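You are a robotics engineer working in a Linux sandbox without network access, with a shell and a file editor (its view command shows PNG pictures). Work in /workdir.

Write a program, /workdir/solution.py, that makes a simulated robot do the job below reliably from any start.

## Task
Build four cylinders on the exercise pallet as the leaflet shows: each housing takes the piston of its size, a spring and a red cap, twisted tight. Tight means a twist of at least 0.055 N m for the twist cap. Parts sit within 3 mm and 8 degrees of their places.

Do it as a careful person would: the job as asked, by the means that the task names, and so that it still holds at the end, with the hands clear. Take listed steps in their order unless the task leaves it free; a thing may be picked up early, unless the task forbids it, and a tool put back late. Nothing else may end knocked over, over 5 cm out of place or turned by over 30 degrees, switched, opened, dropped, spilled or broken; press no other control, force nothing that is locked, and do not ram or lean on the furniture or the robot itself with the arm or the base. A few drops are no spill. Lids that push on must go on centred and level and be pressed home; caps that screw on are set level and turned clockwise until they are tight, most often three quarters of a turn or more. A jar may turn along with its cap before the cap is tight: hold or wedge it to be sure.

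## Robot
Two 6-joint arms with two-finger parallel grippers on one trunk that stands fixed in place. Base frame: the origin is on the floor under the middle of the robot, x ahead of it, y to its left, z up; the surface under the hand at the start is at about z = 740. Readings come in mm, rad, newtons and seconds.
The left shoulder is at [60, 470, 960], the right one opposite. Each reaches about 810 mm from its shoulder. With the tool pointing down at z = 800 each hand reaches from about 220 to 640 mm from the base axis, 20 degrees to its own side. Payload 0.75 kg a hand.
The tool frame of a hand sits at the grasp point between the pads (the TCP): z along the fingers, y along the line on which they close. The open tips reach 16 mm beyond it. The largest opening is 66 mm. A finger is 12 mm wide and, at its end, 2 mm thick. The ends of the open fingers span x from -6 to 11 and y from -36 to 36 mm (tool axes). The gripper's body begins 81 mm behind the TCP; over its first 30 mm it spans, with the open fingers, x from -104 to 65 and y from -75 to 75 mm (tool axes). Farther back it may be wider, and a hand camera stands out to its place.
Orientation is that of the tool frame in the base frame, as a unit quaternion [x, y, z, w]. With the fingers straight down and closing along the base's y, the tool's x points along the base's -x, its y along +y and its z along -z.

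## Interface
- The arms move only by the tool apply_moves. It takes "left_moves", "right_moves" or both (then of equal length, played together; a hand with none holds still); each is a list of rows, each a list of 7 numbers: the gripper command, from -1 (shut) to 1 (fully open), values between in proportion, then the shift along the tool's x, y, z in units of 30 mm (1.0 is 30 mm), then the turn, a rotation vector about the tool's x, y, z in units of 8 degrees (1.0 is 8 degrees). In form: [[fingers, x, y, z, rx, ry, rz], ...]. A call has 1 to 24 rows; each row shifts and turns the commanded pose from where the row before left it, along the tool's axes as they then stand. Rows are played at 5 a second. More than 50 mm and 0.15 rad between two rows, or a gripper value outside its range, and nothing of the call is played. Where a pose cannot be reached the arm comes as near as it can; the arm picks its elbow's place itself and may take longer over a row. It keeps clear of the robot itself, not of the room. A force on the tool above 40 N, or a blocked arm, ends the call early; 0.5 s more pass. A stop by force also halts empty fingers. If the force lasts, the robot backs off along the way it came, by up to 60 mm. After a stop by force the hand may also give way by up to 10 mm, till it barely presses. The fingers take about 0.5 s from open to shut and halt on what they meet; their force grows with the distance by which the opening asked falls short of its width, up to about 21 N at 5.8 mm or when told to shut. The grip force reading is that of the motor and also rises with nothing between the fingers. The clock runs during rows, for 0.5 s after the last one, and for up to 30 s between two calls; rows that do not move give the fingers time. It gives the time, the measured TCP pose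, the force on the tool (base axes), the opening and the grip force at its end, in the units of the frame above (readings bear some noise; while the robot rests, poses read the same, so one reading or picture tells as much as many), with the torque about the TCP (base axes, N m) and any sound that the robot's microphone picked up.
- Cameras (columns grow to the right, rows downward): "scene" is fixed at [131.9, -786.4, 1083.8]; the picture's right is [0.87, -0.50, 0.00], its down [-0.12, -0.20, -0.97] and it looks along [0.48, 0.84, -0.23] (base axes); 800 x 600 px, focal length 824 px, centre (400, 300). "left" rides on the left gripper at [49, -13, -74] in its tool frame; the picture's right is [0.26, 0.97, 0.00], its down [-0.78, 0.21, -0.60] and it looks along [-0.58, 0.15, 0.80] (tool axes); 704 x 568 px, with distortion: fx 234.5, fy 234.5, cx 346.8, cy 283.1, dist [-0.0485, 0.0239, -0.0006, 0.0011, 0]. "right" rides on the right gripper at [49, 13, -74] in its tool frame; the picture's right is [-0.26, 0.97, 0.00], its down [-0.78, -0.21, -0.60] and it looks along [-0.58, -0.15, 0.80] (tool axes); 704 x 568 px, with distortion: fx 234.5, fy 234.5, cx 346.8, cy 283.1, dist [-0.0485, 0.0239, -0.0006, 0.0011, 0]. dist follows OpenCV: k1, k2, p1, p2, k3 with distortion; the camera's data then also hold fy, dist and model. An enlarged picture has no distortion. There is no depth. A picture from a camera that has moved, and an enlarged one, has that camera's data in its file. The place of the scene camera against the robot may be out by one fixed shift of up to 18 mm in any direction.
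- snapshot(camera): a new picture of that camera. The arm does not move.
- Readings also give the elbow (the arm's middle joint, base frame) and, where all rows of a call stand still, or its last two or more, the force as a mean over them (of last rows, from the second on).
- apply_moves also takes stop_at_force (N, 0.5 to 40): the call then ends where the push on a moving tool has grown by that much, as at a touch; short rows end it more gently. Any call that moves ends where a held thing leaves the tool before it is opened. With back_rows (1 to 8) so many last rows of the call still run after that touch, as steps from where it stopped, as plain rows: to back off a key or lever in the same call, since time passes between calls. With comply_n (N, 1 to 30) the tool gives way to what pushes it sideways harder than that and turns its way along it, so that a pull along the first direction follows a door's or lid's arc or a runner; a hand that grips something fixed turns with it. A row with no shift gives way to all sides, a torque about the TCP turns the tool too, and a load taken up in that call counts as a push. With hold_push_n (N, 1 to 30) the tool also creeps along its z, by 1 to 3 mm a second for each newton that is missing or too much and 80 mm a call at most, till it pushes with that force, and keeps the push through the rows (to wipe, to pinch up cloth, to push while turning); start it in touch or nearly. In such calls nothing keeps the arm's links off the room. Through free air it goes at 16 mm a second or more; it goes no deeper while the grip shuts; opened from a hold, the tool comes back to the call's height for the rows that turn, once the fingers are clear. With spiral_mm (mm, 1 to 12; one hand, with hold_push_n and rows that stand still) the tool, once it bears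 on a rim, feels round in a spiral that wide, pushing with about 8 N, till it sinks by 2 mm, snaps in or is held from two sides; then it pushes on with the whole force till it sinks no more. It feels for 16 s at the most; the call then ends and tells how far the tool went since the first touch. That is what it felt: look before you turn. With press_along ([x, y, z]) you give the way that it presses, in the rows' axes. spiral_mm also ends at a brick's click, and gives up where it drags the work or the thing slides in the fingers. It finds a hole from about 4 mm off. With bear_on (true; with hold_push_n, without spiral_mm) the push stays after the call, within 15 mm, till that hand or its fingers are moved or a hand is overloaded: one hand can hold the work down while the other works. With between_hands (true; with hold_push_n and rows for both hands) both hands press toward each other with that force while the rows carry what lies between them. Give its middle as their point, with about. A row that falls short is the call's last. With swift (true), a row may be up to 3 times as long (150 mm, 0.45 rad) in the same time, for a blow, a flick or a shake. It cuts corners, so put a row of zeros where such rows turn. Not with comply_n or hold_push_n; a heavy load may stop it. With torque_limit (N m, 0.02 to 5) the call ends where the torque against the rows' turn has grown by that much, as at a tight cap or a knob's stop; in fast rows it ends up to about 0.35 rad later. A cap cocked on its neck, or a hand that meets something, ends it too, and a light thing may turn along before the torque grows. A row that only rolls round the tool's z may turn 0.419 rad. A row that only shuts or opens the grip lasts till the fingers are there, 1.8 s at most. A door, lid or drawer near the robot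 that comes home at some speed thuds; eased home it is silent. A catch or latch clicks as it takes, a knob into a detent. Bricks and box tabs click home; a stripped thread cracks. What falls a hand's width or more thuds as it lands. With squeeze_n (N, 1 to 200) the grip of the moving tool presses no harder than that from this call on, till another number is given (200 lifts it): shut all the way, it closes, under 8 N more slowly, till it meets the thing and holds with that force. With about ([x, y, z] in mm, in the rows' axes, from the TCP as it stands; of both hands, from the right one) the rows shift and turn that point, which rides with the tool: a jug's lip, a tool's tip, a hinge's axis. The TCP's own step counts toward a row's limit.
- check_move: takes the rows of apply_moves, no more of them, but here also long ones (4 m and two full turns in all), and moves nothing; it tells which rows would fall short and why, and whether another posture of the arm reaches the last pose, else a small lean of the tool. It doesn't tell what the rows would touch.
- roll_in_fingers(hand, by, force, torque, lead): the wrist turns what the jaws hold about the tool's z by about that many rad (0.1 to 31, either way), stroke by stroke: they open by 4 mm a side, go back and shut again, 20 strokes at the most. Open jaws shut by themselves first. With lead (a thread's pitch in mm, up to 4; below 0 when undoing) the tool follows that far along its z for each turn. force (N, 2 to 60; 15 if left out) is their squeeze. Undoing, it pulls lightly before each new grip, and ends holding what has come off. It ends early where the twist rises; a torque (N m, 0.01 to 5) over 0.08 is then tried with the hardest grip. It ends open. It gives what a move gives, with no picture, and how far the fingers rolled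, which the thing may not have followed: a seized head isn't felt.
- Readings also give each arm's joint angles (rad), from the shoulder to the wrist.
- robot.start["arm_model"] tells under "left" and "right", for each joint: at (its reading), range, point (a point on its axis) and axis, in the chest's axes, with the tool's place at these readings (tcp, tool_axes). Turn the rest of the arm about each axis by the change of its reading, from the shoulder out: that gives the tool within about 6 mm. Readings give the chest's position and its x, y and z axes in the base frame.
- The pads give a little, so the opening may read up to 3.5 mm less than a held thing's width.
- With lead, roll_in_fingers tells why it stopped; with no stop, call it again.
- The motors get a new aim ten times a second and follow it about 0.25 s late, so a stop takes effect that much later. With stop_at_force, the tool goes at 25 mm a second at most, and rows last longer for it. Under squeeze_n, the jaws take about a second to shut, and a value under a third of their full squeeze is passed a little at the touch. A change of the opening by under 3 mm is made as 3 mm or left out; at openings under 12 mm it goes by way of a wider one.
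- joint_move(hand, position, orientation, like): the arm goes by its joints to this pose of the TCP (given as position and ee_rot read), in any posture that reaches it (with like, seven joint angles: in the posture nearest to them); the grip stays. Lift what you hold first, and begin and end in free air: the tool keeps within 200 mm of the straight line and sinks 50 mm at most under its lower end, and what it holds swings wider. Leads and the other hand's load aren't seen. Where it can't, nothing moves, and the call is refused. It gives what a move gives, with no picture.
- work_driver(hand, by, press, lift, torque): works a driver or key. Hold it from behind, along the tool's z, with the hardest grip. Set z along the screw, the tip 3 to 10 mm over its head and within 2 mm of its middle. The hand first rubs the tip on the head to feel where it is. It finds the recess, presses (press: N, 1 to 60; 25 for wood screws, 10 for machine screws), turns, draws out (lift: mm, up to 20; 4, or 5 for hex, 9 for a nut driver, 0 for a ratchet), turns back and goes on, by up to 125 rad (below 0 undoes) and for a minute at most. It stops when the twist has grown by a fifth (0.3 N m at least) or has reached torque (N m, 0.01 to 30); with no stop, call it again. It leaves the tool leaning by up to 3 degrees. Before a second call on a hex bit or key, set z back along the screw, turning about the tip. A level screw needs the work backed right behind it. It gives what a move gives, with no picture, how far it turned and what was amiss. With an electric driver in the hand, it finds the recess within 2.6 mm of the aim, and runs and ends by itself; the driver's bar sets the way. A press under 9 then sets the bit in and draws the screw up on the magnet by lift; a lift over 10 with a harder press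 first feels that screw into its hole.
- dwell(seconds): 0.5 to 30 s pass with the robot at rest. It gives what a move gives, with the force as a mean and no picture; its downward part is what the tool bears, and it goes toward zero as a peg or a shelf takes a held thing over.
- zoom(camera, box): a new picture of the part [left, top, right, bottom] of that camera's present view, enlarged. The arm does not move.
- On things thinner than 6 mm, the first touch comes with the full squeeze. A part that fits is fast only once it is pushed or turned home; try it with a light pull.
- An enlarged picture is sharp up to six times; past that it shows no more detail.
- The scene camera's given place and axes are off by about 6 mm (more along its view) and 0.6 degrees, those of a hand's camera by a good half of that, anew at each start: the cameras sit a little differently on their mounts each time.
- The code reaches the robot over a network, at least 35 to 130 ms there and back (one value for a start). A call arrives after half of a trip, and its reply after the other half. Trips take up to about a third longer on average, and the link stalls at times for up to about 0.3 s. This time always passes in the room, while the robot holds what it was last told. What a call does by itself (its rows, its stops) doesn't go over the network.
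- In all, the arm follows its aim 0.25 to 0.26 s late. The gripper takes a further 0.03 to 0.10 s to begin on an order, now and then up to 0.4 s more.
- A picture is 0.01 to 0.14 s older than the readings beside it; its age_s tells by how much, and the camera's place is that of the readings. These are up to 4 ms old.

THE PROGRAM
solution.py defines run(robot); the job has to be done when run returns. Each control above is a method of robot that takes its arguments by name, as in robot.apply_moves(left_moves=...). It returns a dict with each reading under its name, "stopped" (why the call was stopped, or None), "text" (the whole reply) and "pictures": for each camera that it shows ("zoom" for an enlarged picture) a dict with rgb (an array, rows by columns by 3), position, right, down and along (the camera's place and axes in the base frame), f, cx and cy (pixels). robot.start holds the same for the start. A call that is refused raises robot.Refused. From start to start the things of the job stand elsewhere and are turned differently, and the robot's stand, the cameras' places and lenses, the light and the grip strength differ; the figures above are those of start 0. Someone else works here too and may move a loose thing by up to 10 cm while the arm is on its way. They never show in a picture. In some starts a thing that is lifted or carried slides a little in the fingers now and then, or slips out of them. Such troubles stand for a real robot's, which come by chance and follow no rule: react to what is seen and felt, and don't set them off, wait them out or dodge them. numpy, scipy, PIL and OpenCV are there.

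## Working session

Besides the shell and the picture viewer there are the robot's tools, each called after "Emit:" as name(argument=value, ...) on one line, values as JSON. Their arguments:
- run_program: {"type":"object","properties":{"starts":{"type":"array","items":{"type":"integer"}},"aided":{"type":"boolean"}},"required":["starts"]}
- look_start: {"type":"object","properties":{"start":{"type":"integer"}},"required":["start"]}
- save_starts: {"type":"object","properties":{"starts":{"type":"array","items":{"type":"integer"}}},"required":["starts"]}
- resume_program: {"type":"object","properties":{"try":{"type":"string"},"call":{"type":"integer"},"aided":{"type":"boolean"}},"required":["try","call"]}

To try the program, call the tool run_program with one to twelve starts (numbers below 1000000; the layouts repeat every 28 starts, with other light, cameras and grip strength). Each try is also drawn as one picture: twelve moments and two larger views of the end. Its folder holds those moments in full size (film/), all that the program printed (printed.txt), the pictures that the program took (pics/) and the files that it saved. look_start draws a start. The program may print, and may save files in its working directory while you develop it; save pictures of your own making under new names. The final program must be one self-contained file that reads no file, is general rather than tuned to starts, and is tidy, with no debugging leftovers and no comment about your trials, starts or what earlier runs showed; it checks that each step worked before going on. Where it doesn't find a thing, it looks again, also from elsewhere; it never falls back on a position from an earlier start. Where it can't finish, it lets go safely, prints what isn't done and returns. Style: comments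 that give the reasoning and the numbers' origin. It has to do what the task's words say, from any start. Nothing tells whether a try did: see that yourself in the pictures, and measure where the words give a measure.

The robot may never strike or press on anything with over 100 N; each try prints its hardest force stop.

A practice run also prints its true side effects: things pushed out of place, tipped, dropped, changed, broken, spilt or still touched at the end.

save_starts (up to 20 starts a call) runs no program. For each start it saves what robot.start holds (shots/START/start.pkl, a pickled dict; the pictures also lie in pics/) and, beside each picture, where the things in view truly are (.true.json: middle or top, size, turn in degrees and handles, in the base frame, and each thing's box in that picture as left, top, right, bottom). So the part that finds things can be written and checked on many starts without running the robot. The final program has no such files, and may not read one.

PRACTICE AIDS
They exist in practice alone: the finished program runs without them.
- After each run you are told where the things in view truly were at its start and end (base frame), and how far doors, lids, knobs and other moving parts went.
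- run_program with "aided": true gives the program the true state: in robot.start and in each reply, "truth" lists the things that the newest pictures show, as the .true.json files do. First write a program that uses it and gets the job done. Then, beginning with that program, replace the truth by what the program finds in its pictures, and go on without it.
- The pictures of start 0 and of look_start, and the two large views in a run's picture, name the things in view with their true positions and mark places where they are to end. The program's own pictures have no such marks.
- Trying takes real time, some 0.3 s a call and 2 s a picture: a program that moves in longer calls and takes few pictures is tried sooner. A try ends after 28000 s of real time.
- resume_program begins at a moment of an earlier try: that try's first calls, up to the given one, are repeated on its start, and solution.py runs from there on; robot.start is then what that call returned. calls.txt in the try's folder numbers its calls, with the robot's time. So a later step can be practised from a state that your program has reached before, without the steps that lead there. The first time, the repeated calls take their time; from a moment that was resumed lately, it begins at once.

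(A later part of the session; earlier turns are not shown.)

```bash
cd /workdir && cat src/a_base.py src/b_vision.py src/c_parts.py
```

```text
import itertools
from contextlib import suppress
from dataclasses import dataclass
from functools import cache

import cv2
import numpy as np
from numpy.lib.stride_tricks import sliding_window_view
from scipy.optimize import least_squares
from scipy.spatial import ConvexHull
from scipy.spatial.transform import Rotation

# ---------------------------------------------------------------- geometry

UP = np.array([0.0, 0.0, 1.0])
DEG = np.pi / 180
norm = np.linalg.norm


def unit(v):
    v = np.asarray(v, float)
    return v / np.maximum(norm(v, axis=-1, keepdims=True), 1e-12)


def rot(v):
    """The rotation matrix of a rotation vector."""
    return cv2.Rodrigues(np.asarray(v, float))[0]


def rotvec(R):
    return Rotation.from_matrix(R).as_rotvec()


def angle(a, b):
    return np.arccos(np.clip(unit(a) @ unit(b), -1, 1))


def swing(a, b):
    """The least rotation that takes direction a to direction b."""
    return rot(unit(np.cross(a, b)) * angle(a, b))


def pose(R=np.eye(3), p=(0, 0, 0)):
    T = np.eye(4)
    T[:3, :3], T[:3, 3] = R, p
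    return T


def inv(T):
    return pose(T[:3, :3].T, -T[:3, :3].T @ T[:3, 3])


def apply(T, P):
    return np.asarray(P, float) @ T[:3, :3].T + T[:3, 3]


def shifted(T, d):
    return pose(T[:3, :3], T[:3, 3] + d)


def turned(T, R, about):
    return pose(R @ T[:3, :3], about + R @ (T[:3, 3] - about))


def level(az):
    return np.array([np.cos(az), np.sin(az), 0.0])


def between(A, B, t):
    """The pose a share t of the way from A to B."""
    return pose(A[:3, :3] @ rot(t * rotvec(A[:3, :3].T @ B[:3, :3])), A[:3, 3] + t * (B[:3, 3] - A[:3, 3]))


def apart(A, B):
    """The distance and the angle between two poses."""
    return norm(A[:3, 3] - B[:3, 3]), norm(rotvec(A[:3, :3].T @ B[:3, :3]))


# DEV-BEGIN
np.set_printoptions(precision=1, suppress=True, linewidth=200)
SHOWN = [0]
QUIET = [False]
ROBOT = [None]


def note(*a):
    with open("log.txt", "a") as f:
        print("#%d" % getattr(ROBOT[0], "n", 0), *[("%.2f" % x if isinstance(x, (float, np.floating)) else x) for x in a], file=f)


def show(v, items, name, extra=None):
    if QUIET[0]:
        return
    im = v.rgb[:, :, ::-1].copy()
    for S, T in items:
        for u in v.outline(S, T)[1][::2]:
            cv2.circle(im, tuple(np.round(u * 16).astype(int)), 14, (255, 0, 255), -1, cv2.LINE_AA, 4)
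    n = getattr(ROBOT[0], "n", 0)
    cv2.imwrite(f"x{n:04d}_{name.replace(' ', '_')}.jpg", im, [cv2.IMWRITE_JPEG_QUALITY, 80])
    import pickle
    if KEEP[0]:
        np.savez(f"x{n:04d}_{name}", png=cv2.imencode(".png", v.rgb)[1], f=v.f, centre=v.centre, camera=v.camera, table=v.table,
                 rest=np.frombuffer(pickle.dumps(([(NAME(S), T) for S, T in v.covers], [(NAME(S), T) for S, T in items], extra)), np.uint8))


KEEP = [True]
NAMES = {}


def NAME(S):
    return NAMES.get(id(S)) or getattr(S, 'width', None)

# DEV-END
from a_base import *  # DEV
# ---------------------------------------------------------------- shapes
# A shape tells which of its edges a camera sees: points, tangents, and for
# each the direction in which the picture gets brighter (zero if unknown).


def ring(r, z, bright=0, centre=(0, 0), step=1.5):
    n = max(12, int(2 * np.pi * r / step))
    a = np.arange(n) * 2 * np.pi / n
    out = np.c_[np.cos(a), np.sin(a), np.zeros(n)]
    return np.c_[r * out + [*centre, z], np.cross(UP, out), bright * out]


def stroke(a, b, bright=(0, 0, 0), step=1.5):
    a, b = np.asarray(a, float), np.asarray(b, float)
    n = max(2, int(norm(b - a) / step))
    t = (np.arange(n)[:, None] + 0.5) / n
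    return np.c_[a + t * (b - a), np.tile([*unit(b - a), *bright], (n, 1))]


class Turned:
    """A part of revolution, z up from its foot. Blocks are (r0, r1, z0, z1),
    rims (r, z, +1 if brighter outside), walls (r, z0, z1)."""
    freedom = 5

    def __init__(self, colour, blocks, rims, walls, step):
        self.colour, self.walls, self.step = colour, walls, step
        self.rims = np.concatenate([ring(*r, step=step) for r in rims])
        self.radius = max(b[1] for b in blocks)
        self.height = max(b[3] for b in blocks)
        solid = np.zeros((300, 240), np.uint8)  # 0.1 mm cells, z from -2
        for r0, r1, z0, z1 in blocks:
            solid[round(z0 * 10) + 20:round(z1 * 10) + 21, round(r0 * 10):round(r1 * 10) + 1] = 1
        self.solid = cv2.erode(solid, np.ones((5, 5), np.uint8))

    def hides(self, P, eye):
        d = unit(eye - P)
        mid = (([0, 0, self.height / 2] - P) * d).sum(1)
        reach = np.hypot(self.radius, self.height / 2)
        hidden = norm(P + d * np.maximum(mid, 0)[:, None] - [0, 0, self.height / 2], axis=1) < reach
        t = np.maximum(mid[hidden, None] + np.arange(-reach, reach, 0.7), 0.5)
        X = P[hidden, None] + d[hidden, None] * t[..., None]
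        i = np.clip(X[..., 2] * 10 + 20.5, 0, 299).astype(int)
        j = np.minimum(np.hypot(X[..., 0], X[..., 1]) * 10 + 0.5, 239).astype(int)
        hidden[hidden] = self.solid[i, j].any(1)
        return hidden

    def edges(self, eye):
        E = [self.rims]
        for (r, z0, z1), s in itertools.product(self.walls, (1, -1)):
            a = np.arctan2(eye[1], eye[0]) + s * np.arccos(min(1, r / np.hypot(*eye[:2])))
            E.append(stroke(r * level(a) + z0 * UP, r * level(a) + z1 * UP, step=self.step))
        E = np.concatenate(E)
        return E[~self.hides(E[:, :3], eye)]


class Convex:
    """A convex solid that may stand in the line of sight."""

    def __init__(self, corners):
        self.corners = np.array(corners, float)
        self.faces = np.unique(ConvexHull(self.corners).equations.round(6), axis=0)

    def hides(self, P, eye):
        a = P @ self.faces[:, :3].T + self.faces[:, 3]
        b = self.faces[:, :3] @ eye + self.faces[:, 3]
        t = a / np.where(a == b, 1e-9, a - b)
        enter = np.where(a > 0, t, 0).max(1)
        leave = np.where(b > 0, t, 1).min(1)
        return (enter < leave) & ~((a > 0) & (b > 0)).any(1)


def finger_corners(side, width, length):
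    """The hand's frame has the tool's axes and its origin midway between the
    fingertips. A fingertip is 10 x 1.5 mm; the slopes of its four faces were
    measured in the hand cameras' pictures."""
    return [[x, side * (width / 2 + y), -d] for d in (0, length)
            for x in (-5.05 - 0.343 * d, 5.05 + 0.193 * d)
            for y in (0.14 + 0.093 * d, 1.68 + 0.463 * d)]


class Fingers:
    freedom, colour = 3, None

    def __init__(self, width):
        self.width = width
        self.solids = []
        for s in (1, -1):
            self.solids.append(Convex(finger_corners(s, width, 60)))
            self.solids.append(Convex([[x, s * (width / 2 + y), z] for x, z in
                                       ((-22, -46), (14, -46), (-32, -62), (25, -58), (-32, -100), (25, -100))
                                       for y in (7, 28)]))

    def hides(self, P, eye):
        return np.any([c.hides(P, eye) for c in self.solids], 0)

    def edges(self, eye):
        E = []
        for s in (1, -1):
            C = np.array(finger_corners(s, self.width, 25))
            ray = C - eye
            side = np.cross(ray.mean(0), [0, 1, 0])
            flat = np.c_[ray[:, 1], ray @ unit(side)] / (ray @ unit(ray.mean(0)))[:, None]
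            hull = ConvexHull(flat).vertices
            for i, j in zip(hull, np.roll(hull, 1)):
                if min(i, j) < 4:  # corners 4 to 7 are only where the model ends
                    out = unit(np.cross(ray[i], ray[j]))
                    E.append(stroke(C[i], C[j], out * np.sign(out @ (C[i] - C.mean(0))), 0.8))
        return np.concatenate(E)


class Coil:
    """The spring: black wire, so both of its outlines are dark inside."""
    freedom, colour = 6, None
    radius, height, wire = 7.0, 17.45, 0.45

    def __init__(self):
        turn = np.linspace(0, 5.47, 164)
        z = np.interp(turn, [0, 0.72, 4.75, 5.47], [0.45, 1.03, 16.42, 17.0])  # its ends are wound close
        self.line = np.c_[6.55 * np.cos(2 * np.pi * turn), 6.55 * np.sin(2 * np.pi * turn), z]
        self.along = unit(np.gradient(self.line, axis=0))

    def hides(self, P, eye):
        return np.zeros(len(P), bool)

    def edges(self, eye):
        out = unit(np.cross(self.along, self.line - eye))
        return np.concatenate([np.c_[self.line + s * self.wire * out, self.along, s * out] for s in (1, -1)])


# ---------------------------------------------------------------- pictures


def colours(rgb, table, s=1.0):
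    """Which pixels have which colour. Each is taken relative to the bare table,
    which cancels the camera's cast; the bounds lie in the gaps between the
    clusters that the things form in log(red/green) and log(blue/green).
    A strictness s below 1 lets in highlights and reflections too."""
    red, green, blue = np.moveaxis(np.log((rgb + 6.0) / (table + 6.0)), -1, 0)
    a, b, light = (red - green) / s, (blue - green) / s, (red + green + blue) / 3
    return {"green": (a < -0.3) & (b < -0.1), "blue": b > 0.38, "red": a > 0.85,
            "yellow": (b < -0.6) & (a > 0.1), "brass": (b < -0.48) & (a > 0.1),
            "silver": (abs(a - 0.19 / s) < 0.12 / s ** 2) & (abs(b - 0.07 / s) < 0.13 / s ** 2) & (light > -0.6 / s),
            "table": (np.hypot(a, b) < 0.14) & (light > -0.9), "light": light}


class View:
    """A picture, with its camera's pose (right, down, along as x, y, z) and the
    colour that this camera gives the table."""

    def __init__(self, picture, camera, table):
        self.rgb, self.camera, self.table = picture["rgb"], camera, table
        self.f = picture["f"]
        self.centre = np.array([picture["cx"], picture["cy"]]) - 0.5
        if np.any(picture.get("dist", 0)):
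            K = np.array([[self.f, 0, self.centre[0]], [0, picture["fy"], self.centre[1]], [0, 0, 1]])
            flat = K.copy()
            flat[1, 1] = self.f
            self.rgb = cv2.undistort(self.rgb, K, np.array(picture["dist"]), None, flat)
        # The square root evens out the grain between dark and bright parts.
        self.root = np.sqrt(self.rgb.astype(np.float32) + 8)
        self.smooth = cv2.GaussianBlur(self.root, (0, 0), 0.8)
        self.covers = []  # (shape, pose) of things that may stand in the way
        self.maps = {}

    @property
    def eye(self):
        return self.camera[:3, 3]

    def pixel(self, P):
        d = (P - self.eye) @ self.camera[:3, :3]
        return self.centre + self.f * d[..., :2] / np.maximum(d[..., 2:], 1.0)

    def ray(self, uv):
        xy = (np.asarray(uv, float) - self.centre) / self.f
        return np.concatenate([xy, np.ones_like(xy[..., :1])], -1) @ self.camera[:3, :3].T

    def depth(self, p):
        return (p - self.eye) @ self.camera[:3, 2]

    def sample(self, image, uv):
        uv = uv.astype(np.float32)
        return cv2.remap(image, uv[..., 0], uv[..., 1], cv2.INTER_LINEAR, borderMode=cv2.BORDER_REPLICATE)

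    def shows(self, P):
        uv = self.pixel(P)
        seen = (uv > 3).all(1) & (uv < np.array(self.rgb.shape[1::-1]) - 4).all(1) & (self.depth(P) > 15)
        for shape, T in self.covers:
            if seen.any():
                back = inv(T)
                seen[seen] = ~shape.hides(apply(back, P[seen]), apply(back, self.eye))
        return seen

    def outline(self, shape, T, every=1):
        """The visible edges: points, pixels, normals and signs of contrast."""
        E = shape.edges(apply(inv(T), self.eye))[::every]
        P = apply(T, E[:, :3])
        seen = self.shows(P)
        E, P = E[seen], P[seen]
        uv = self.pixel(P)
        t = unit(self.pixel(P + 0.05 * E[:, 3:6] @ T[:3, :3].T) - uv)
        n = np.c_[-t[:, 1], t[:, 0]]
        sign = np.sign(((self.pixel(P + 0.05 * E[:, 6:] @ T[:3, :3].T) - uv) * n).sum(1))
        return P, uv, n, sign

    def beside(self, colour):
        """1 within 3 pixels of this colour, else 0: only there can a part's edge be."""
        if colour not in self.maps:
            mask = np.ones(self.rgb.shape[:2], np.uint8)
            if colour:
                mask &= colours(self.smooth ** 2 - 8, self.table, 0.45)[colour]
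            self.maps[colour] = cv2.dilate(cv2.medianBlur(mask, 3), np.ones((7, 7), np.uint8)).astype(np.float32)
        return self.maps[colour]

    def edge_maps(self, scale, pad, colour):
        """How well an edge fits at each pixel of the shrunk picture: 16
        directions of rising brightness, then 8 of any change of colour."""
        if (scale, pad, colour) not in self.maps:
            im = cv2.resize(self.root, None, fx=scale, fy=scale, interpolation=cv2.INTER_AREA)
            im = cv2.GaussianBlur(im, (0, 0), 0.6)
            gx, gy = (cv2.Sobel(im, cv2.CV_32F, *k, scale=0.125) for k in ((1, 0), (0, 1)))
            whole = (gx ** 2 + gy ** 2).mean(2) + 1e-6
            full = 255 * (cv2.resize(self.beside(colour), im.shape[1::-1], interpolation=cv2.INTER_AREA) > 0.3)
            maps = []
            for k in range(24):
                g = gx * np.cos(k * np.pi / 8) + gy * np.sin(k * np.pi / 8)
                g = np.maximum(g.mean(2), 0) ** 2 if k < 16 else (g ** 2).mean(2)
                m = (full * g / (g + 0.04) * (g / whole) ** 3).astype(np.uint8)
                m = cv2.blur(cv2.dilate(m, np.ones((2, 2), np.uint8), anchor=(0, 0)), (2, 2))
                maps.append(np.pad(m, pad))
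            self.maps[scale, pad, colour] = np.array(maps)
        return self.maps[scale, pad, colour]

    def search(self, shape, guesses, reach, grain, keep=6):
        """Slide each guessed pose over the picture by up to reach mm, in steps
        of about grain mm; the best (score, pose) pairs."""
        per_mm = self.f / max(self.depth(guesses[0][:3, 3]), 30)
        scale = min(1.0, round(1 / (grain * per_mm), 2))
        r = int(reach * per_mm * scale) + 1
        windows = sliding_window_view(self.edge_maps(scale, r + 1, shape.colour), (2 * r + 1,) * 2, (1, 2))
        found = []
        for T in guesses:
            P, uv, n, sign = self.outline(shape, T, 2)
            if len(P) < 15:
                continue
            way = np.round(np.arctan2(n[:, 1], n[:, 0]) / (np.pi / 8)).astype(int)
            way = np.where(sign == 0, 16 + way % 8, (way + 8 * (sign < 0)) % 16)
            u, v = np.round((uv + 0.5) * scale + 0.5).astype(int).T
            score = windows[way, v, u].sum(0, dtype=np.uint32)
            dv, du = np.unravel_index(score.argmax(), score.shape)
            mid = P.mean(0)
            now, then = self.ray(self.pixel(mid)), self.ray(self.pixel(mid) + np.array([du - r, dv - r]) / scale)
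            found.append((score.max() / 255 / (len(P) + 10), shifted(T, (then - now) * self.depth(mid))))
        return sorted(found, key=lambda f: -f[0])[:keep]

    def refine(self, shape, T, spans=(8, 5, 3, 2), freedom=None):
        """Pull the shape's edges onto the picture's, looking ever fewer pixels
        to each side. Gives the share of its edges that were found, and the pose."""
        free = freedom or shape.freedom
        score = 0.0
        for span in spans:
            P, uv, n, sign = self.outline(shape, T)
            if len(P) < 15:
                return 0.0, T
            o = np.arange(-1.5 * span - 1, 1.5 * span + 1.1, 0.5)
            line = uv[:, None] + n[:, None] * o[:, None]
            along = np.c_[n[:, 1], -n[:, 0]][:, None]
            profile = sum(self.sample(self.smooth, line + k * along) for k in (-1.5, 0, 1.5)) / 3
            step = profile[:, 2:] - profile[:, :-2]
            g = np.where(sign[:, None] == 0, np.sqrt((step ** 2).mean(2)), sign[:, None] * step.mean(2))
            before, here, after = g[:, :-2], g[:, 1:-1], g[:, 2:]
            peak = np.maximum(here - 0.04, 0) ** 2 * (here > before) * (here >= after)
            strength = peak / (peak + 0.1 ** 2) * self.sample(self.beside(shape.colour), line[:, 2:-2])
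            place = o[2:-2] + np.clip(0.25 * (before - after) / np.minimum(before - 2 * here + after, -1e-6), -0.25, 0.25)
            J = np.stack([((self.pixel(P + 0.01 * d) - uv) * n).sum(1) * 100 for d in np.eye(3)], 1)
            mid = P.mean(0)
            J = np.c_[J, np.cross(P - mid, J) @ T[:3, :3]][:, :free]
            if free == 5:  # a part of revolution must tip about a point of its axis
                mid = T[:3, 3] + T[:3, 2] * ((mid - T[:3, 3]) @ T[:3, 2])
                J[:, 3:] = (np.cross(P - mid, J[:, :3]) @ T[:3, :3])[:, :2]
            x, rows = np.zeros(free), np.arange(len(P))
            for _ in range(6):
                miss = place - (J @ x)[:, None]
                weight = strength * np.exp(-0.5 * (miss / (0.55 * span)) ** 2)
                best = weight.argmax(1)
                w, miss = weight[rows, best], miss[rows, best]
                x += np.linalg.solve((J.T * w) @ J + np.diag([0.05] * 3 + [10.0] * 3)[:free, :free], (J.T * w) @ miss)
            x = np.r_[x, np.zeros(6 - free)]
            T = shifted(turned(T, rot(T[:3, :3] @ x[3:]), mid), x[:3])
            score = w.sum() / (len(w) + 10)
            self.last = P, uv, n, miss, w  # DEV
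        return score, T

    def find(self, shape, guesses, reach, grain, keep=6, freedom=None):
        rough = [self.refine(shape, T, (10, 7, 4), freedom) for _, T in self.search(shape, guesses, reach, grain, keep)]
        fine = [self.refine(shape, T, (4, 3, 2), freedom) for _, T in sorted(rough, key=lambda f: -f[0])[:3]]
        return max(fine, key=lambda f: f[0], default=(0.0, guesses[0]))

    def at_depths(self, guesses, mid, steps):
        """The guesses moved along the line of sight by these many mm."""
        return [shifted(T, d * unit(apply(T, mid) - self.eye)) for T in guesses for d in steps]
from b_vision import *  # DEV
# ---------------------------------------------------------------- the things
# All sizes are in mm and were measured by fitting outlines to enlarged pictures.

TABLE, BOARD, PLATE, POCKET = 740.0, 748.0, 792.7, 3.85
POCKETS = {"far left": (56, 34.1), "far right": (56, -34.1), "near left": (-56, 34.1), "near right": (-56, -34.1)}


class Pallet:
    """The top plate, seen from its middle: pockets, centre hole, outline, label."""
    freedom, colour = 6, None

    def __init__(self):
        E = [ring(2.75, 0, 1, step=0.7)]
        for c in POCKETS.values():
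            E += [ring(21.75, 0, -1, c, 4), ring(20.7, 0, 1, c)]
        L, W, cut = 83.1, 57.2, 11
        C = [(L, W - cut, 0), (L - cut, W, 0), (cut - L, W, 0), (-L, W - cut, 0)]
        C += [(-x, -y, 0) for x, y, _ in C]
        E += [stroke(a, b, step=2.5) for a, b in zip(C, C[1:] + C[:1])]
        C = np.array([(-22.65, -57.1, 0), (28, -57.1, 0), (28, -41.1, 0), (-22.65, -41.1, 0)])
        E += [stroke(a, b, np.cross(UP, unit(b - a))) for a, b in zip(C, np.roll(C, -1, 0))]
        self.top = np.concatenate(E)
        self.floors = [(ring(20.6, -POCKET, 0, c), c) for c in POCKETS.values()]

    def edges(self, eye):
        E = [self.top]
        for F, c in self.floors:
            d = eye - F[:, :3]
            E.append(F[norm(F[:, :2] - d[:, :2] * F[:, 2:3] / d[:, 2:] - c, axis=1) < 20.2])
        return np.concatenate(E)


@dataclass(eq=False)
class Kind:
    name: str
    shape: object
    hull: list  # cylinders (r, z0, z1) that enclose it
    tilts: tuple  # the ways it can rest: (degrees, number of directions)
    spot: float  # the radius of the patch of colour that it makes from above
    grain: float  # the step in which it is sought in a picture
    grip: float  # the height on its axis at which the fingertips take it
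    past: float  # how far they reach past the axis
    width: float  # what lies between them then
    short: float  # how far short of its place it comes down
    dip: float  # the angle by which it is tipped then: its far edge low, or below 0 its near edge
    # Heights of its foot over the pocket's floor:
    mouth: float  # as it begins to go in
    safe: float  # from which it may be let go
    goal: float  # to which the fingers take it
    seat: float  # when it is home
    squeeze: float = 200
    clear: float = 0.55  # true fits find a larger share of its edges than this, false ones a smaller

    def __post_init__(self):
        self.middle = UP * self.shape.height / 2
        self.skin = np.concatenate([ring(r, z, step=6)[:, :3] for r, z0, z1 in self.hull for z in (z0, z1)])
        self.bulk = Convex(self.skin + 1.5 * unit(self.skin - self.middle))


def housing(colour, bore):
    shape = Turned(colour, [(17.35, 20, 0.65, 24.15), (17.35, 19.4, 0, 25), (bore, 12.3, 0, 24), (0, 20, 0.65, 4)],
                   [(20, 0.65, 0), (20, 24.15, 0), (19.4, 25, 0), (17.35, 25, 1), (12.3, 24, -1), (bore, 24, 1)],
                   [(20, 0.65, 24.15)], 1.5)
    return Kind(colour + " housing", shape, [(20, 0, 25)], ((0, 1), (20, 8), (90, 12)), spot=18, grain=1.0,
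                grip=15, past=2, width=40, short=2.8, dip=4 * DEG, mouth=POCKET, safe=2.95, goal=1.4, seat=0)


def piston(colour, r, dip):
    shape = Turned(colour, [(0, r, 0.5, 3.95), (0, 4.27, 0, 23.8), (0, 3.7, 0, 24.4)],
                   [(r, 0.5, 0), (r, 3.95, 0), (4.27, 23.8, 0), (3.7, 24.4, 0), (1.9, 24.4, 1), (4.27, 3.95, 0)],
                   [(r, 0.5, 3.95), (4.27, 3.95, 23.8)], 0.9)
    return Kind(colour + " piston", shape, [(r, 0, 4), (4.3, 4, 24.4)], ((0, 1), (27, 10), (102, 30)), spot=6, grain=0.7,
                grip=17, past=2, width=8.5, short=2.8, dip=dip * DEG, mouth=24, safe=19, goal=17, seat=2.95)


PALLET = Pallet()
GREEN, YELLOW, SILVER = housing("green", 10.8), housing("yellow", 10.8), housing("silver", 8.5)
BLUE, BRASS = piston("blue", 9.75, 7), piston("brass", 7.8, 4)  # the brass one has less play, and wedges if tipped far
ROD_ENDS = {kind: Turned(kind.shape.colour, [(0, 4.27, 0, 23.8), (0, 3.7, 0, 24.4)],
                         [(4.27, 23.8, 0), (3.7, 24.4, 0), (1.9, 24.4, 1)], [(4.27, 22, 23.8)], 0.4) for kind in (BLUE, BRASS)}
SPRING = Kind("black spring", Coil(), [(7, 0, 17.45)], ((0, 1), (90, 19)), spot=6, grain=0.5,
              grip=11.5, past=2, width=14, short=0.5, dip=0, mouth=24, safe=21.5, goal=19.5, seat=6.4,
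              squeeze=8, clear=0.42)
CAP = Kind("red cap", Turned("red", [(4.9, 20, 4.4, 7.2), (5.2, 19.2, 4.4, 8), (4.9, 14, 0, 7.2)],
                             [(20, 4.4, 0), (20, 7.2, 0), (4.9, 7.4, 1)], [(20, 4.4, 7.2)], 1.5),
           [(15, 0, 4.4), (20, 4.4, 8)], ((0, 1), (18, 6)), spot=18, grain=1.0,
           grip=5, past=0, width=40, short=2.0, dip=-5 * DEG, mouth=24, safe=23.6, goal=22.0, seat=21.95)
KINDS = GREEN, YELLOW, SILVER, CAP, BLUE, BRASS, SPRING  # the large ones first

# What the leaflet shows in each pocket, in the order of its steps. The far
# pockets come first, so that no hand has to reach over a part just set in.
LEAFLET = {"far left": (SILVER, BRASS, SPRING, CAP), "far right": (YELLOW, BLUE, SPRING, CAP),
           "near left": (GREEN, BLUE, SPRING, CAP), "near right": (GREEN, BLUE, SPRING, CAP)}


def tipped(T, mid, tilts):
    """T, tipped about its point mid by each (degrees, number of directions)."""
    return [turned(T, rot(T[:3, :3] @ level(2 * np.pi * k / n) * t * DEG), apply(T, mid))
            for t, n in tilts for k in range(n)]


def outside(flat, height):
    """The distance from a prism, given those from its wall and from its ends."""
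    return np.hypot(np.maximum(flat, 0), np.maximum(height, 0)) + np.minimum(np.maximum(flat, height), 0)


class Part:
    def __init__(self, kind, T):
        self.kind, self.pose = kind, T
        self.gaps = None  # mm by mm round it, the distance from the board and the hoses

    @property
    def middle(self):
        return apply(self.pose, self.kind.middle)

    @property
    def lowest(self):
        return apply(self.pose, self.kind.skin)[:, 2].min()

    def distance(self, P):
        Q = apply(inv(self.pose), P)
        r = np.hypot(Q[:, 0], Q[:, 1])
        return np.min([outside(r - R, np.maximum(z0 - Q[:, 2], Q[:, 2] - z1)) for R, z0, z1 in self.kind.hull])

    def headroom(self, P):
        """The least distance of these points from the low things round it.
        Off its map there may be a plug, 10 mm high, anywhere."""
        if self.gaps is None:
            return np.inf
        cell = np.round(P[:, :2] - self.middle[:2]).astype(int) + len(self.gaps) // 2
        mapped = ((cell >= 0) & (cell < len(self.gaps))).all(1)
        flat = np.where(mapped, self.gaps[tuple(np.where(mapped, cell.T, 0))], -30)
        return outside(flat, P[:, 2] - np.where(mapped, BOARD, TABLE + 10)).min()
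```

```bash
cd /workdir && cat src/d_arm.py src/e_room.py
```

```text
from c_parts import *  # DEV
# ---------------------------------------------------------------- the arms
# Lengths as robot.start["arm_model"] gives them. All six joints are counted
# here alike for both arms: three about z, three about y.

SHOULDER = {"left": np.array([60.0, 470, 960]), "right": np.array([60.0, -470, 960])}
UPPER, FORE, WRIST = np.array([59.55, 0, 300]), 300.0, 199.7
TIP = pose(p=(2.5, 0, 16))  # the hand's frame in the tool's
# The joints' ends, and the ranges for planning: these leave room for corrections,
# and keep the elbow and the wrist from getting straight.
ENDS = np.array([[-3.05, -1.81, 0.22, -3.05, 0.02, -3.05], [3.05, 1.22, 3.1, 3.05, 2.19, 3.05]])
RANGES = np.array([[-2.7, -1.7, 0.48, -2.7, 0.25, -2.7], [2.7, 1.18, 2.95, 2.7, 2.1, 2.7]])
# A joint moves only once its aim leads it by its band of friction (rad), and
# bears a load by leading further (N m per rad). Both are from the readings.
BAND = np.array([2.0, 17, 10.5, 3.5, 3.5, 3.5]) / 1000
STIFFNESS = np.array([67.0, 235, 270, 15, 122, 10])


def about_y(a):
    return np.array([[np.cos(a), 0, np.sin(a)], [0, 1, 0], [-np.sin(a), 0, np.cos(a)]])


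def about_z(a):
    return np.array([[np.cos(a), -np.sin(a), 0], [np.sin(a), np.cos(a), 0], [0, 0, 1]])


def forward(side, q):
    A = about_z(q[0]) @ about_y(q[1])
    B = A @ about_y(q[2])
    R = B @ about_z(q[3]) @ about_y(q[4]) @ about_z(q[5])
    return pose(R, SHOULDER[side] + A @ UPPER + B[:, 2] * FORE + R[:, 2] * WRIST)


def inverse(side, T):
    """The joints for a pose of the tool; out of reach, the elbow is straight."""
    w = T[:3, 3] - T[:3, 2] * WRIST - SHOULDER[side]
    upper, kink = norm(UPPER), np.arctan2(UPPER[0], UPPER[2])
    bend = np.arccos(np.clip((w @ w - upper ** 2 - FORE ** 2) / (2 * upper * FORE), -1, 1))
    az = np.arctan2(w[1], w[0])
    lift = np.arctan2(np.hypot(*w[:2]), w[2]) - np.arctan2(FORE * np.sin(bend), upper + FORE * np.cos(bend))
    M = (about_z(az) @ about_y(lift + bend)).T @ T[:3, :3]
    return np.array([az, lift - kink, bend + kink, np.arctan2(M[1, 2], M[0, 2]),
                     np.arccos(np.clip(M[2, 2], -1, 1)), np.arctan2(M[2, 1], -M[2, 0])])


def within(q, bounds):
    return (q > bounds[0]).all() and (q < bounds[1]).all()


def leaning(az, lean, roll=0.0):
    """Axes of a hand that points down, leaning toward az, its camera below."""
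    return about_z(az) @ about_y(np.pi - lean) @ about_z(roll)


def camera_of(picture):
    axes = np.c_[picture["right"], picture["down"], picture["along"]]
    return pose(Rotation.from_matrix(axes).as_matrix(), picture["position"])


class Mishap(Exception):
    """Something went wrong that another try may mend."""


class Arm:
    def __init__(self, robot, side):
        self.robot, self.side = robot, side
        self.errors = np.zeros(12)  # joint offsets, turn of the camera, shift of the shoulder
        self.read(robot.start)
        self.lens = {k: v for k, v in robot.start["pictures"][side].items() if k != "rgb"}
        self.size = np.array(robot.start["pictures"][side]["rgb"].shape[1::-1], float)
        self.given_mount = inv(self.hand) @ camera_of(self.lens)
        self.aim, self.opening = forward(side, self.q), 66.0
        self.sag = np.array([0, -0.012, 0, 0, -0.002, 0])  # the middle of each band, learnt as it goes
        self.way = np.zeros(6)  # the way each joint last moved
        self.adrift = False
        self.home = pose(leaning(0, 0), [330, 0.7 * SHOULDER[side][1], 900])
        self.table = np.full(3, 128.0)  # the table's colour in its camera
        self.held = None  # the part in the fingers, its pose in the hand's frame

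    def read(self, reply):
        """The joints are worked out from the tool's pose, which reads finer than they do."""
        R = Rotation.from_quat(reply[self.side + "_ee_rot"]).as_matrix()
        self.q = inverse(self.side, pose(R, reply[self.side + "_position"]))
        self.width = reply[self.side + "_width"]
        self.reply = reply

    def hand_at(self, q, errors=None):
        e = self.errors if errors is None else errors
        return shifted(forward(self.side, q + e[:6]), e[9:]) @ TIP

    def mount(self, errors=None):
        return pose(rot((self.errors if errors is None else errors)[6:9])) @ self.given_mount

    @property
    def hand(self):
        return self.hand_at(self.q)

    @property
    def load(self):
        """The held part, in the base frame."""
        return Part(self.held.kind, self.hand @ self.held.pose)

    def joints(self, H):
        return inverse(self.side, shifted(H @ inv(TIP), -self.errors[9:])) - self.errors[:6]

    def reaches(self, H):
        return within(self.joints(H), RANGES)

    def bearing(self, p):
        """The azimuth of a point, seen from the shoulder."""
        return np.arctan2(p[1] - SHOULDER[self.side][1], p[0] - SHOULDER[self.side][0])

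    def slant(self, p, outward=0.6):
        """A way down to p, per mm of height, on which waist, shoulder and elbow
        all keep moving, so that none rests somewhere within its band."""
        return outward * (level(self.bearing(p)) + level(self.bearing(p) + np.pi / 2) / 3) - UP

    def play(self, aims, **options):
        """Send the tool's commanded pose through these poses, a row to each."""
        poses, rows = [self.aim], []
        for T in aims:
            d, a = apart(poses[-1], T)
            n = int(max(d / 48, a / 0.14)) + 1  # a row's limits are 50 mm and 0.15 rad
            poses += [between(poses[-1], T, (k + 1) / n) for k in range(n)]
        for A, B in zip(poses, poses[1:]):
            if not within(inverse(self.side, B), ENDS):
                raise Mishap("a joint would come to its end")
            step = inv(A) @ B
            rows.append([float(x) for x in (self.opening / 33 - 1, *step[:3, 3] / 30, *rotvec(step[:3, :3]) / (8 * DEG))])
        for k in range(0, len(rows), 24):
            self.read(self.robot.apply_moves(**{self.side + "_moves": rows[k:k + 24]}, **options))
            self.aim = poses[min(k + 24, len(rows))]
            if self.reply["stopped"]:  # the commanded pose is then the measured one
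                self.aim, self.way = self.aim_for(self.q), np.zeros(6)
                raise Mishap(self.reply["stopped"])
            if "out of reach" in self.reply["text"]:
                self.fall_short()

    def aim_for(self, q):
        return forward(self.side, np.clip(q, ENDS[0] + 0.01, ENDS[1] - 0.01))

    def fall_short(self):
        """The robot has then changed its commanded pose, which can only be guessed until anchor sets it."""
        self.aim, self.way, self.adrift = self.aim_for(self.q + self.sag), np.zeros(6), True
        raise Mishap("the arm fell short")

    def anchor(self):
        """Set the commanded pose outright. The hand must be in free air."""
        quaternion = Rotation.from_matrix(self.aim[:3, :3]).as_quat()
        self.read(self.robot.joint_move(hand=self.side, position=self.aim[:3, 3].tolist(), orientation=quaternion.tolist(),
                                        like=self.reply[self.side + "_joint angles"]))
        self.adrift = False

    def follow(self, path):
        """Lead the joints along a path of readings."""
        aims, last = [], self.q
        for q in path:
            moving = abs(q - last) > 0.0009
            self.way = np.where(moving, np.sign(q - last), self.way)
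            last = np.where(moving, q, last)
            aims.append(self.aim_for(q + self.sag + self.way * BAND))
        self.play(aims + aims[-1:])
        if abs(path[-1] - self.q).max() > 0.045: note("LAG", self.side, (path[-1] - self.q) * 1e3, self.q)  # DEV
        if abs(path[-1] - self.q).max() > 0.08 and not self.adrift:  # friction makes half of that at the most
            self.fall_short()
        self.sag += 0.15 * np.clip(path[-1] - self.q, -0.02, 0.02)

    def arc(self, q, lift=0.0):
        """Joints on the way to q, easing in and out at 5 rows a second. The
        shoulder rises by lift (rad) first, and comes down last."""
        d, a = apart(self.hand, self.hand_at(q))
        n = int(max(d / 30, a / 0.09, abs(q - self.q).max() / 0.12) + 25 * lift) + 2
        t = np.linspace(0, 1, n + 1)[1:, None]
        along = (1 - np.cos(np.pi * t)) / 2
        if lift:
            along = (1 - np.cos(np.pi * np.clip(1.25 * t - 0.125, 0, 1))) / 2
        return list(self.q + (q - self.q) * along - lift * np.sin(np.pi * t) * np.eye(6)[1])

    def line(self, A, B, step):
        """Joints on the straight way from A to B, step mm apart."""
        d, a = apart(A, B)
        n = int(max(d / step, a / 0.06)) + 1
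        return [self.joints(between(A, B, (k + 1) / n)) for k in range(n)]

    def glide(self, H, step=6.0):
        self.follow(self.line(self.hand, H, step))

    def rise(self, height):
        self.glide(shifted(self.hand, UP * height), 5)

    @property
    def lag(self):
        """How far the hand is above its command. Each mm that it grows at a touch is about 0.7 N."""
        return self.hand[2, 3] - self.aim[2, 3]

    def shift(self, d, step=3.0):
        """Shift the command alone: the wrist's aims then pick up no noise."""
        n = int(norm(d) / step) + 1
        self.play([shifted(self.aim, np.multiply(d, (k + 1) / n)) for k in range(n)])

    def home_in(self, H, way, bounds, point=(0, 0, 0)):
        """Bring a point of the hand down the way to where H has it. A small correcting step would leave
        some joints stuck and jerk others, so after a miss it backs off and comes
        down again with its command corrected. True once it is within bounds (outward, sideways, up)."""
        def missing():
            return apply(self.hand, point) - apply(H, point)

        if missing()[2] > 10:
            self.glide(shifted(H, -10 * way))
        for _ in range(7):
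            # A good part of each miss is chance, so it is corrected by two thirds.
            end = shifted(self.aim, -missing() * (1 if missing()[2] > 6 else 0.67))
            aims = [shifted(end, -way * h) for h in (14, 10, 6.5, 3.5, 1.2, 0)]
            if missing()[2] > 6:
                aims = aims[2:]
            else:  # each joint's aim has to cross its band before the joint turns back
                now = inverse(self.side, self.aim)
                back = inverse(self.side, aims[0]) - now
                slack = np.clip(4 * back, -2 * BAND, 2 * BAND) - [0, 0.004, 0, 0, 0, 0]
                aims = [forward(self.side, now + slack + back * t) for t in (0.3, 0.7, 1)] + aims
            self.play(aims)
            miss = missing() @ about_z(self.bearing(H[:3, 3]))
            note("    home", miss)  # DEV
            if (abs(miss) < bounds).all():
                return True
        return False

    def bearing_down(self, H, force, onward=None):
        """The aim at which the hand stands at H and presses straight down with
        this force, its joints on the point of moving toward the pose onward."""
        q = self.joints(H)
        lever = np.array([H[2, 3] - self.hand_at(q + 1e-4 * e)[2, 3] for e in np.eye(6)]) * 10  # in m
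        way = 0 if onward is None else np.clip((self.joints(onward) - q) / 0.002, -1, 1)
        return forward(self.side, q + self.sag + way * np.minimum(BAND, 0.008) + force * lever / STIFFNESS)

    def twist(self, p):
        """The torque on the tool about the upright through p, in N m; it includes the joints' friction."""
        lever = ((self.hand @ inv(TIP))[:3, 3] - p) / 1000
        return (self.reply[self.side + "_ft_torque"] + np.cross(lever, self.reply[self.side + "_force"]))[2]

    def fingers(self, opening, squeeze=200):
        self.opening = min(opening, 66.0)
        self.play([self.aim] * 3, squeeze_n=squeeze)

    def look(self, point=None, half=None):
        """A picture; given a point, enlarged to half mm on each side of it."""
        if point is None:
            picture = self.robot.snapshot(camera=self.side)["pictures"][self.side]
        else:
            L = self.lens
            d = apply(inv(self.hand @ self.mount()), point)
            across = unit(np.cross([0, 1, 0], d))
            rim = [d + s * half * v for v in (across, unit(np.cross(d, across))) for s in (1, -1)]
            K = np.array([[L["f"], 0, L["cx"]], [0, L["fy"], L["cy"]], [0, 0, 1]])
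            uv = cv2.projectPoints(np.array(rim), np.zeros(3), np.zeros(3), K, np.array(L["dist"]))[0][:, 0]
            box = self.size * np.clip((np.ptp(uv, axis=0) / self.size).max(), 1 / 6, 0.99)  # sharp up to six times
            corner = np.clip((uv.min(0) + uv.max(0) - box) / 2, 0, self.size - box - 0.01)
            picture = self.robot.zoom(camera=self.side, box=[float(x) for x in (*corner, *corner + box)])["pictures"]["zoom"]
        view = View(picture, self.hand @ self.mount(), self.table)
        view.covers = [(Fingers(self.width), self.hand)]
        return view
from d_arm import *  # DEV
# ---------------------------------------------------------------- keeping clear

# The pallet in its holder, as three boxes: half length, half width and top.
HOLDER = ((105, 82, 753), (100, 75, 775), (84, 58, PLATE))
BODY = 155.0  # check_move finds the hand clear of the robot's body when all of it is ahead of this x


@cache
def hand_points(width):
    """Points on the hand's skin. Past the fingers, the sizes are those given
    for the gripper's body and seen in the scene camera's pictures, with 3 mm to spare."""
    P = []
    for side, d in itertools.product((1, -1), (0, 3, 6, 10, 15, 21, 28, 36, 46, 60)):
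        C = np.array(finger_corners(side, width, d)[4:])
        P += [*C, *(C[:2] + C[2:]) / 2]
    for xs, half, zs in (((33, 65), 31, (-73, -104)),  # the camera
                         ((-33, 28), 78, (-94, -127)),  # the rails
                         ((-109, -70), 28, (-119, -165)),  # the bracket across from the camera
                         ((-35, 35), 35, (-170, -250))):  # the wrist
        P += itertools.product(xs, np.linspace(-half, half, 7), zs)
    return np.array(P, float)


class Room:
    """What the hands must keep clear of."""

    def __init__(self):
        self.pallet = None
        self.loose = []
        self.built = {pocket: [] for pocket in POCKETS}
        self.tried = []  # the hand's poses in the grasps made for the present step

    @property
    def parts(self):
        return sum(self.built.values(), self.loose)

    def floor(self, pocket):
        return apply(self.pallet, [*POCKETS[pocket], -POCKET])

    def tried_on(self, part):
        return [H for H in self.tried if norm(H[:3, 3] - part.middle) < 25]

    def fixtures(self, P):
        """The distance of each point from the holder, the leaflet and the robot's body."""
        Q = apply(inv(self.pallet), P)
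        gaps = [outside((abs(Q[:, :2]) - [length, width]).max(1), P[:, 2] - top) for length, width, top in HOLDER]
        # The leaflet stands 190 mm or more behind the pallet's middle and leans back by 30 degrees.
        front = (190 - Q[:, 0]) * np.cos(30 * DEG) + (P[:, 2] - TABLE) * np.sin(30 * DEG)
        return np.min(gaps + [outside(abs(Q[:, 1]) - 200, front), P[:, 0] - BODY], 0)

    def clearance(self, P, spare=()):
        """The least distance of these points from all but the spared parts."""
        gaps = [P[:, 2].min() - TABLE, self.fixtures(P).min()]
        gaps += [part.distance(P) for part in self.parts
                 if part not in spare and norm(P - part.middle, axis=1).min() < 50]
        return min(gaps)

    def covers(self, spare=()):
        """The parts that may hide others in a picture."""
        return [(part.kind.shape, part.pose) for part in self.parts if part not in spare]
```

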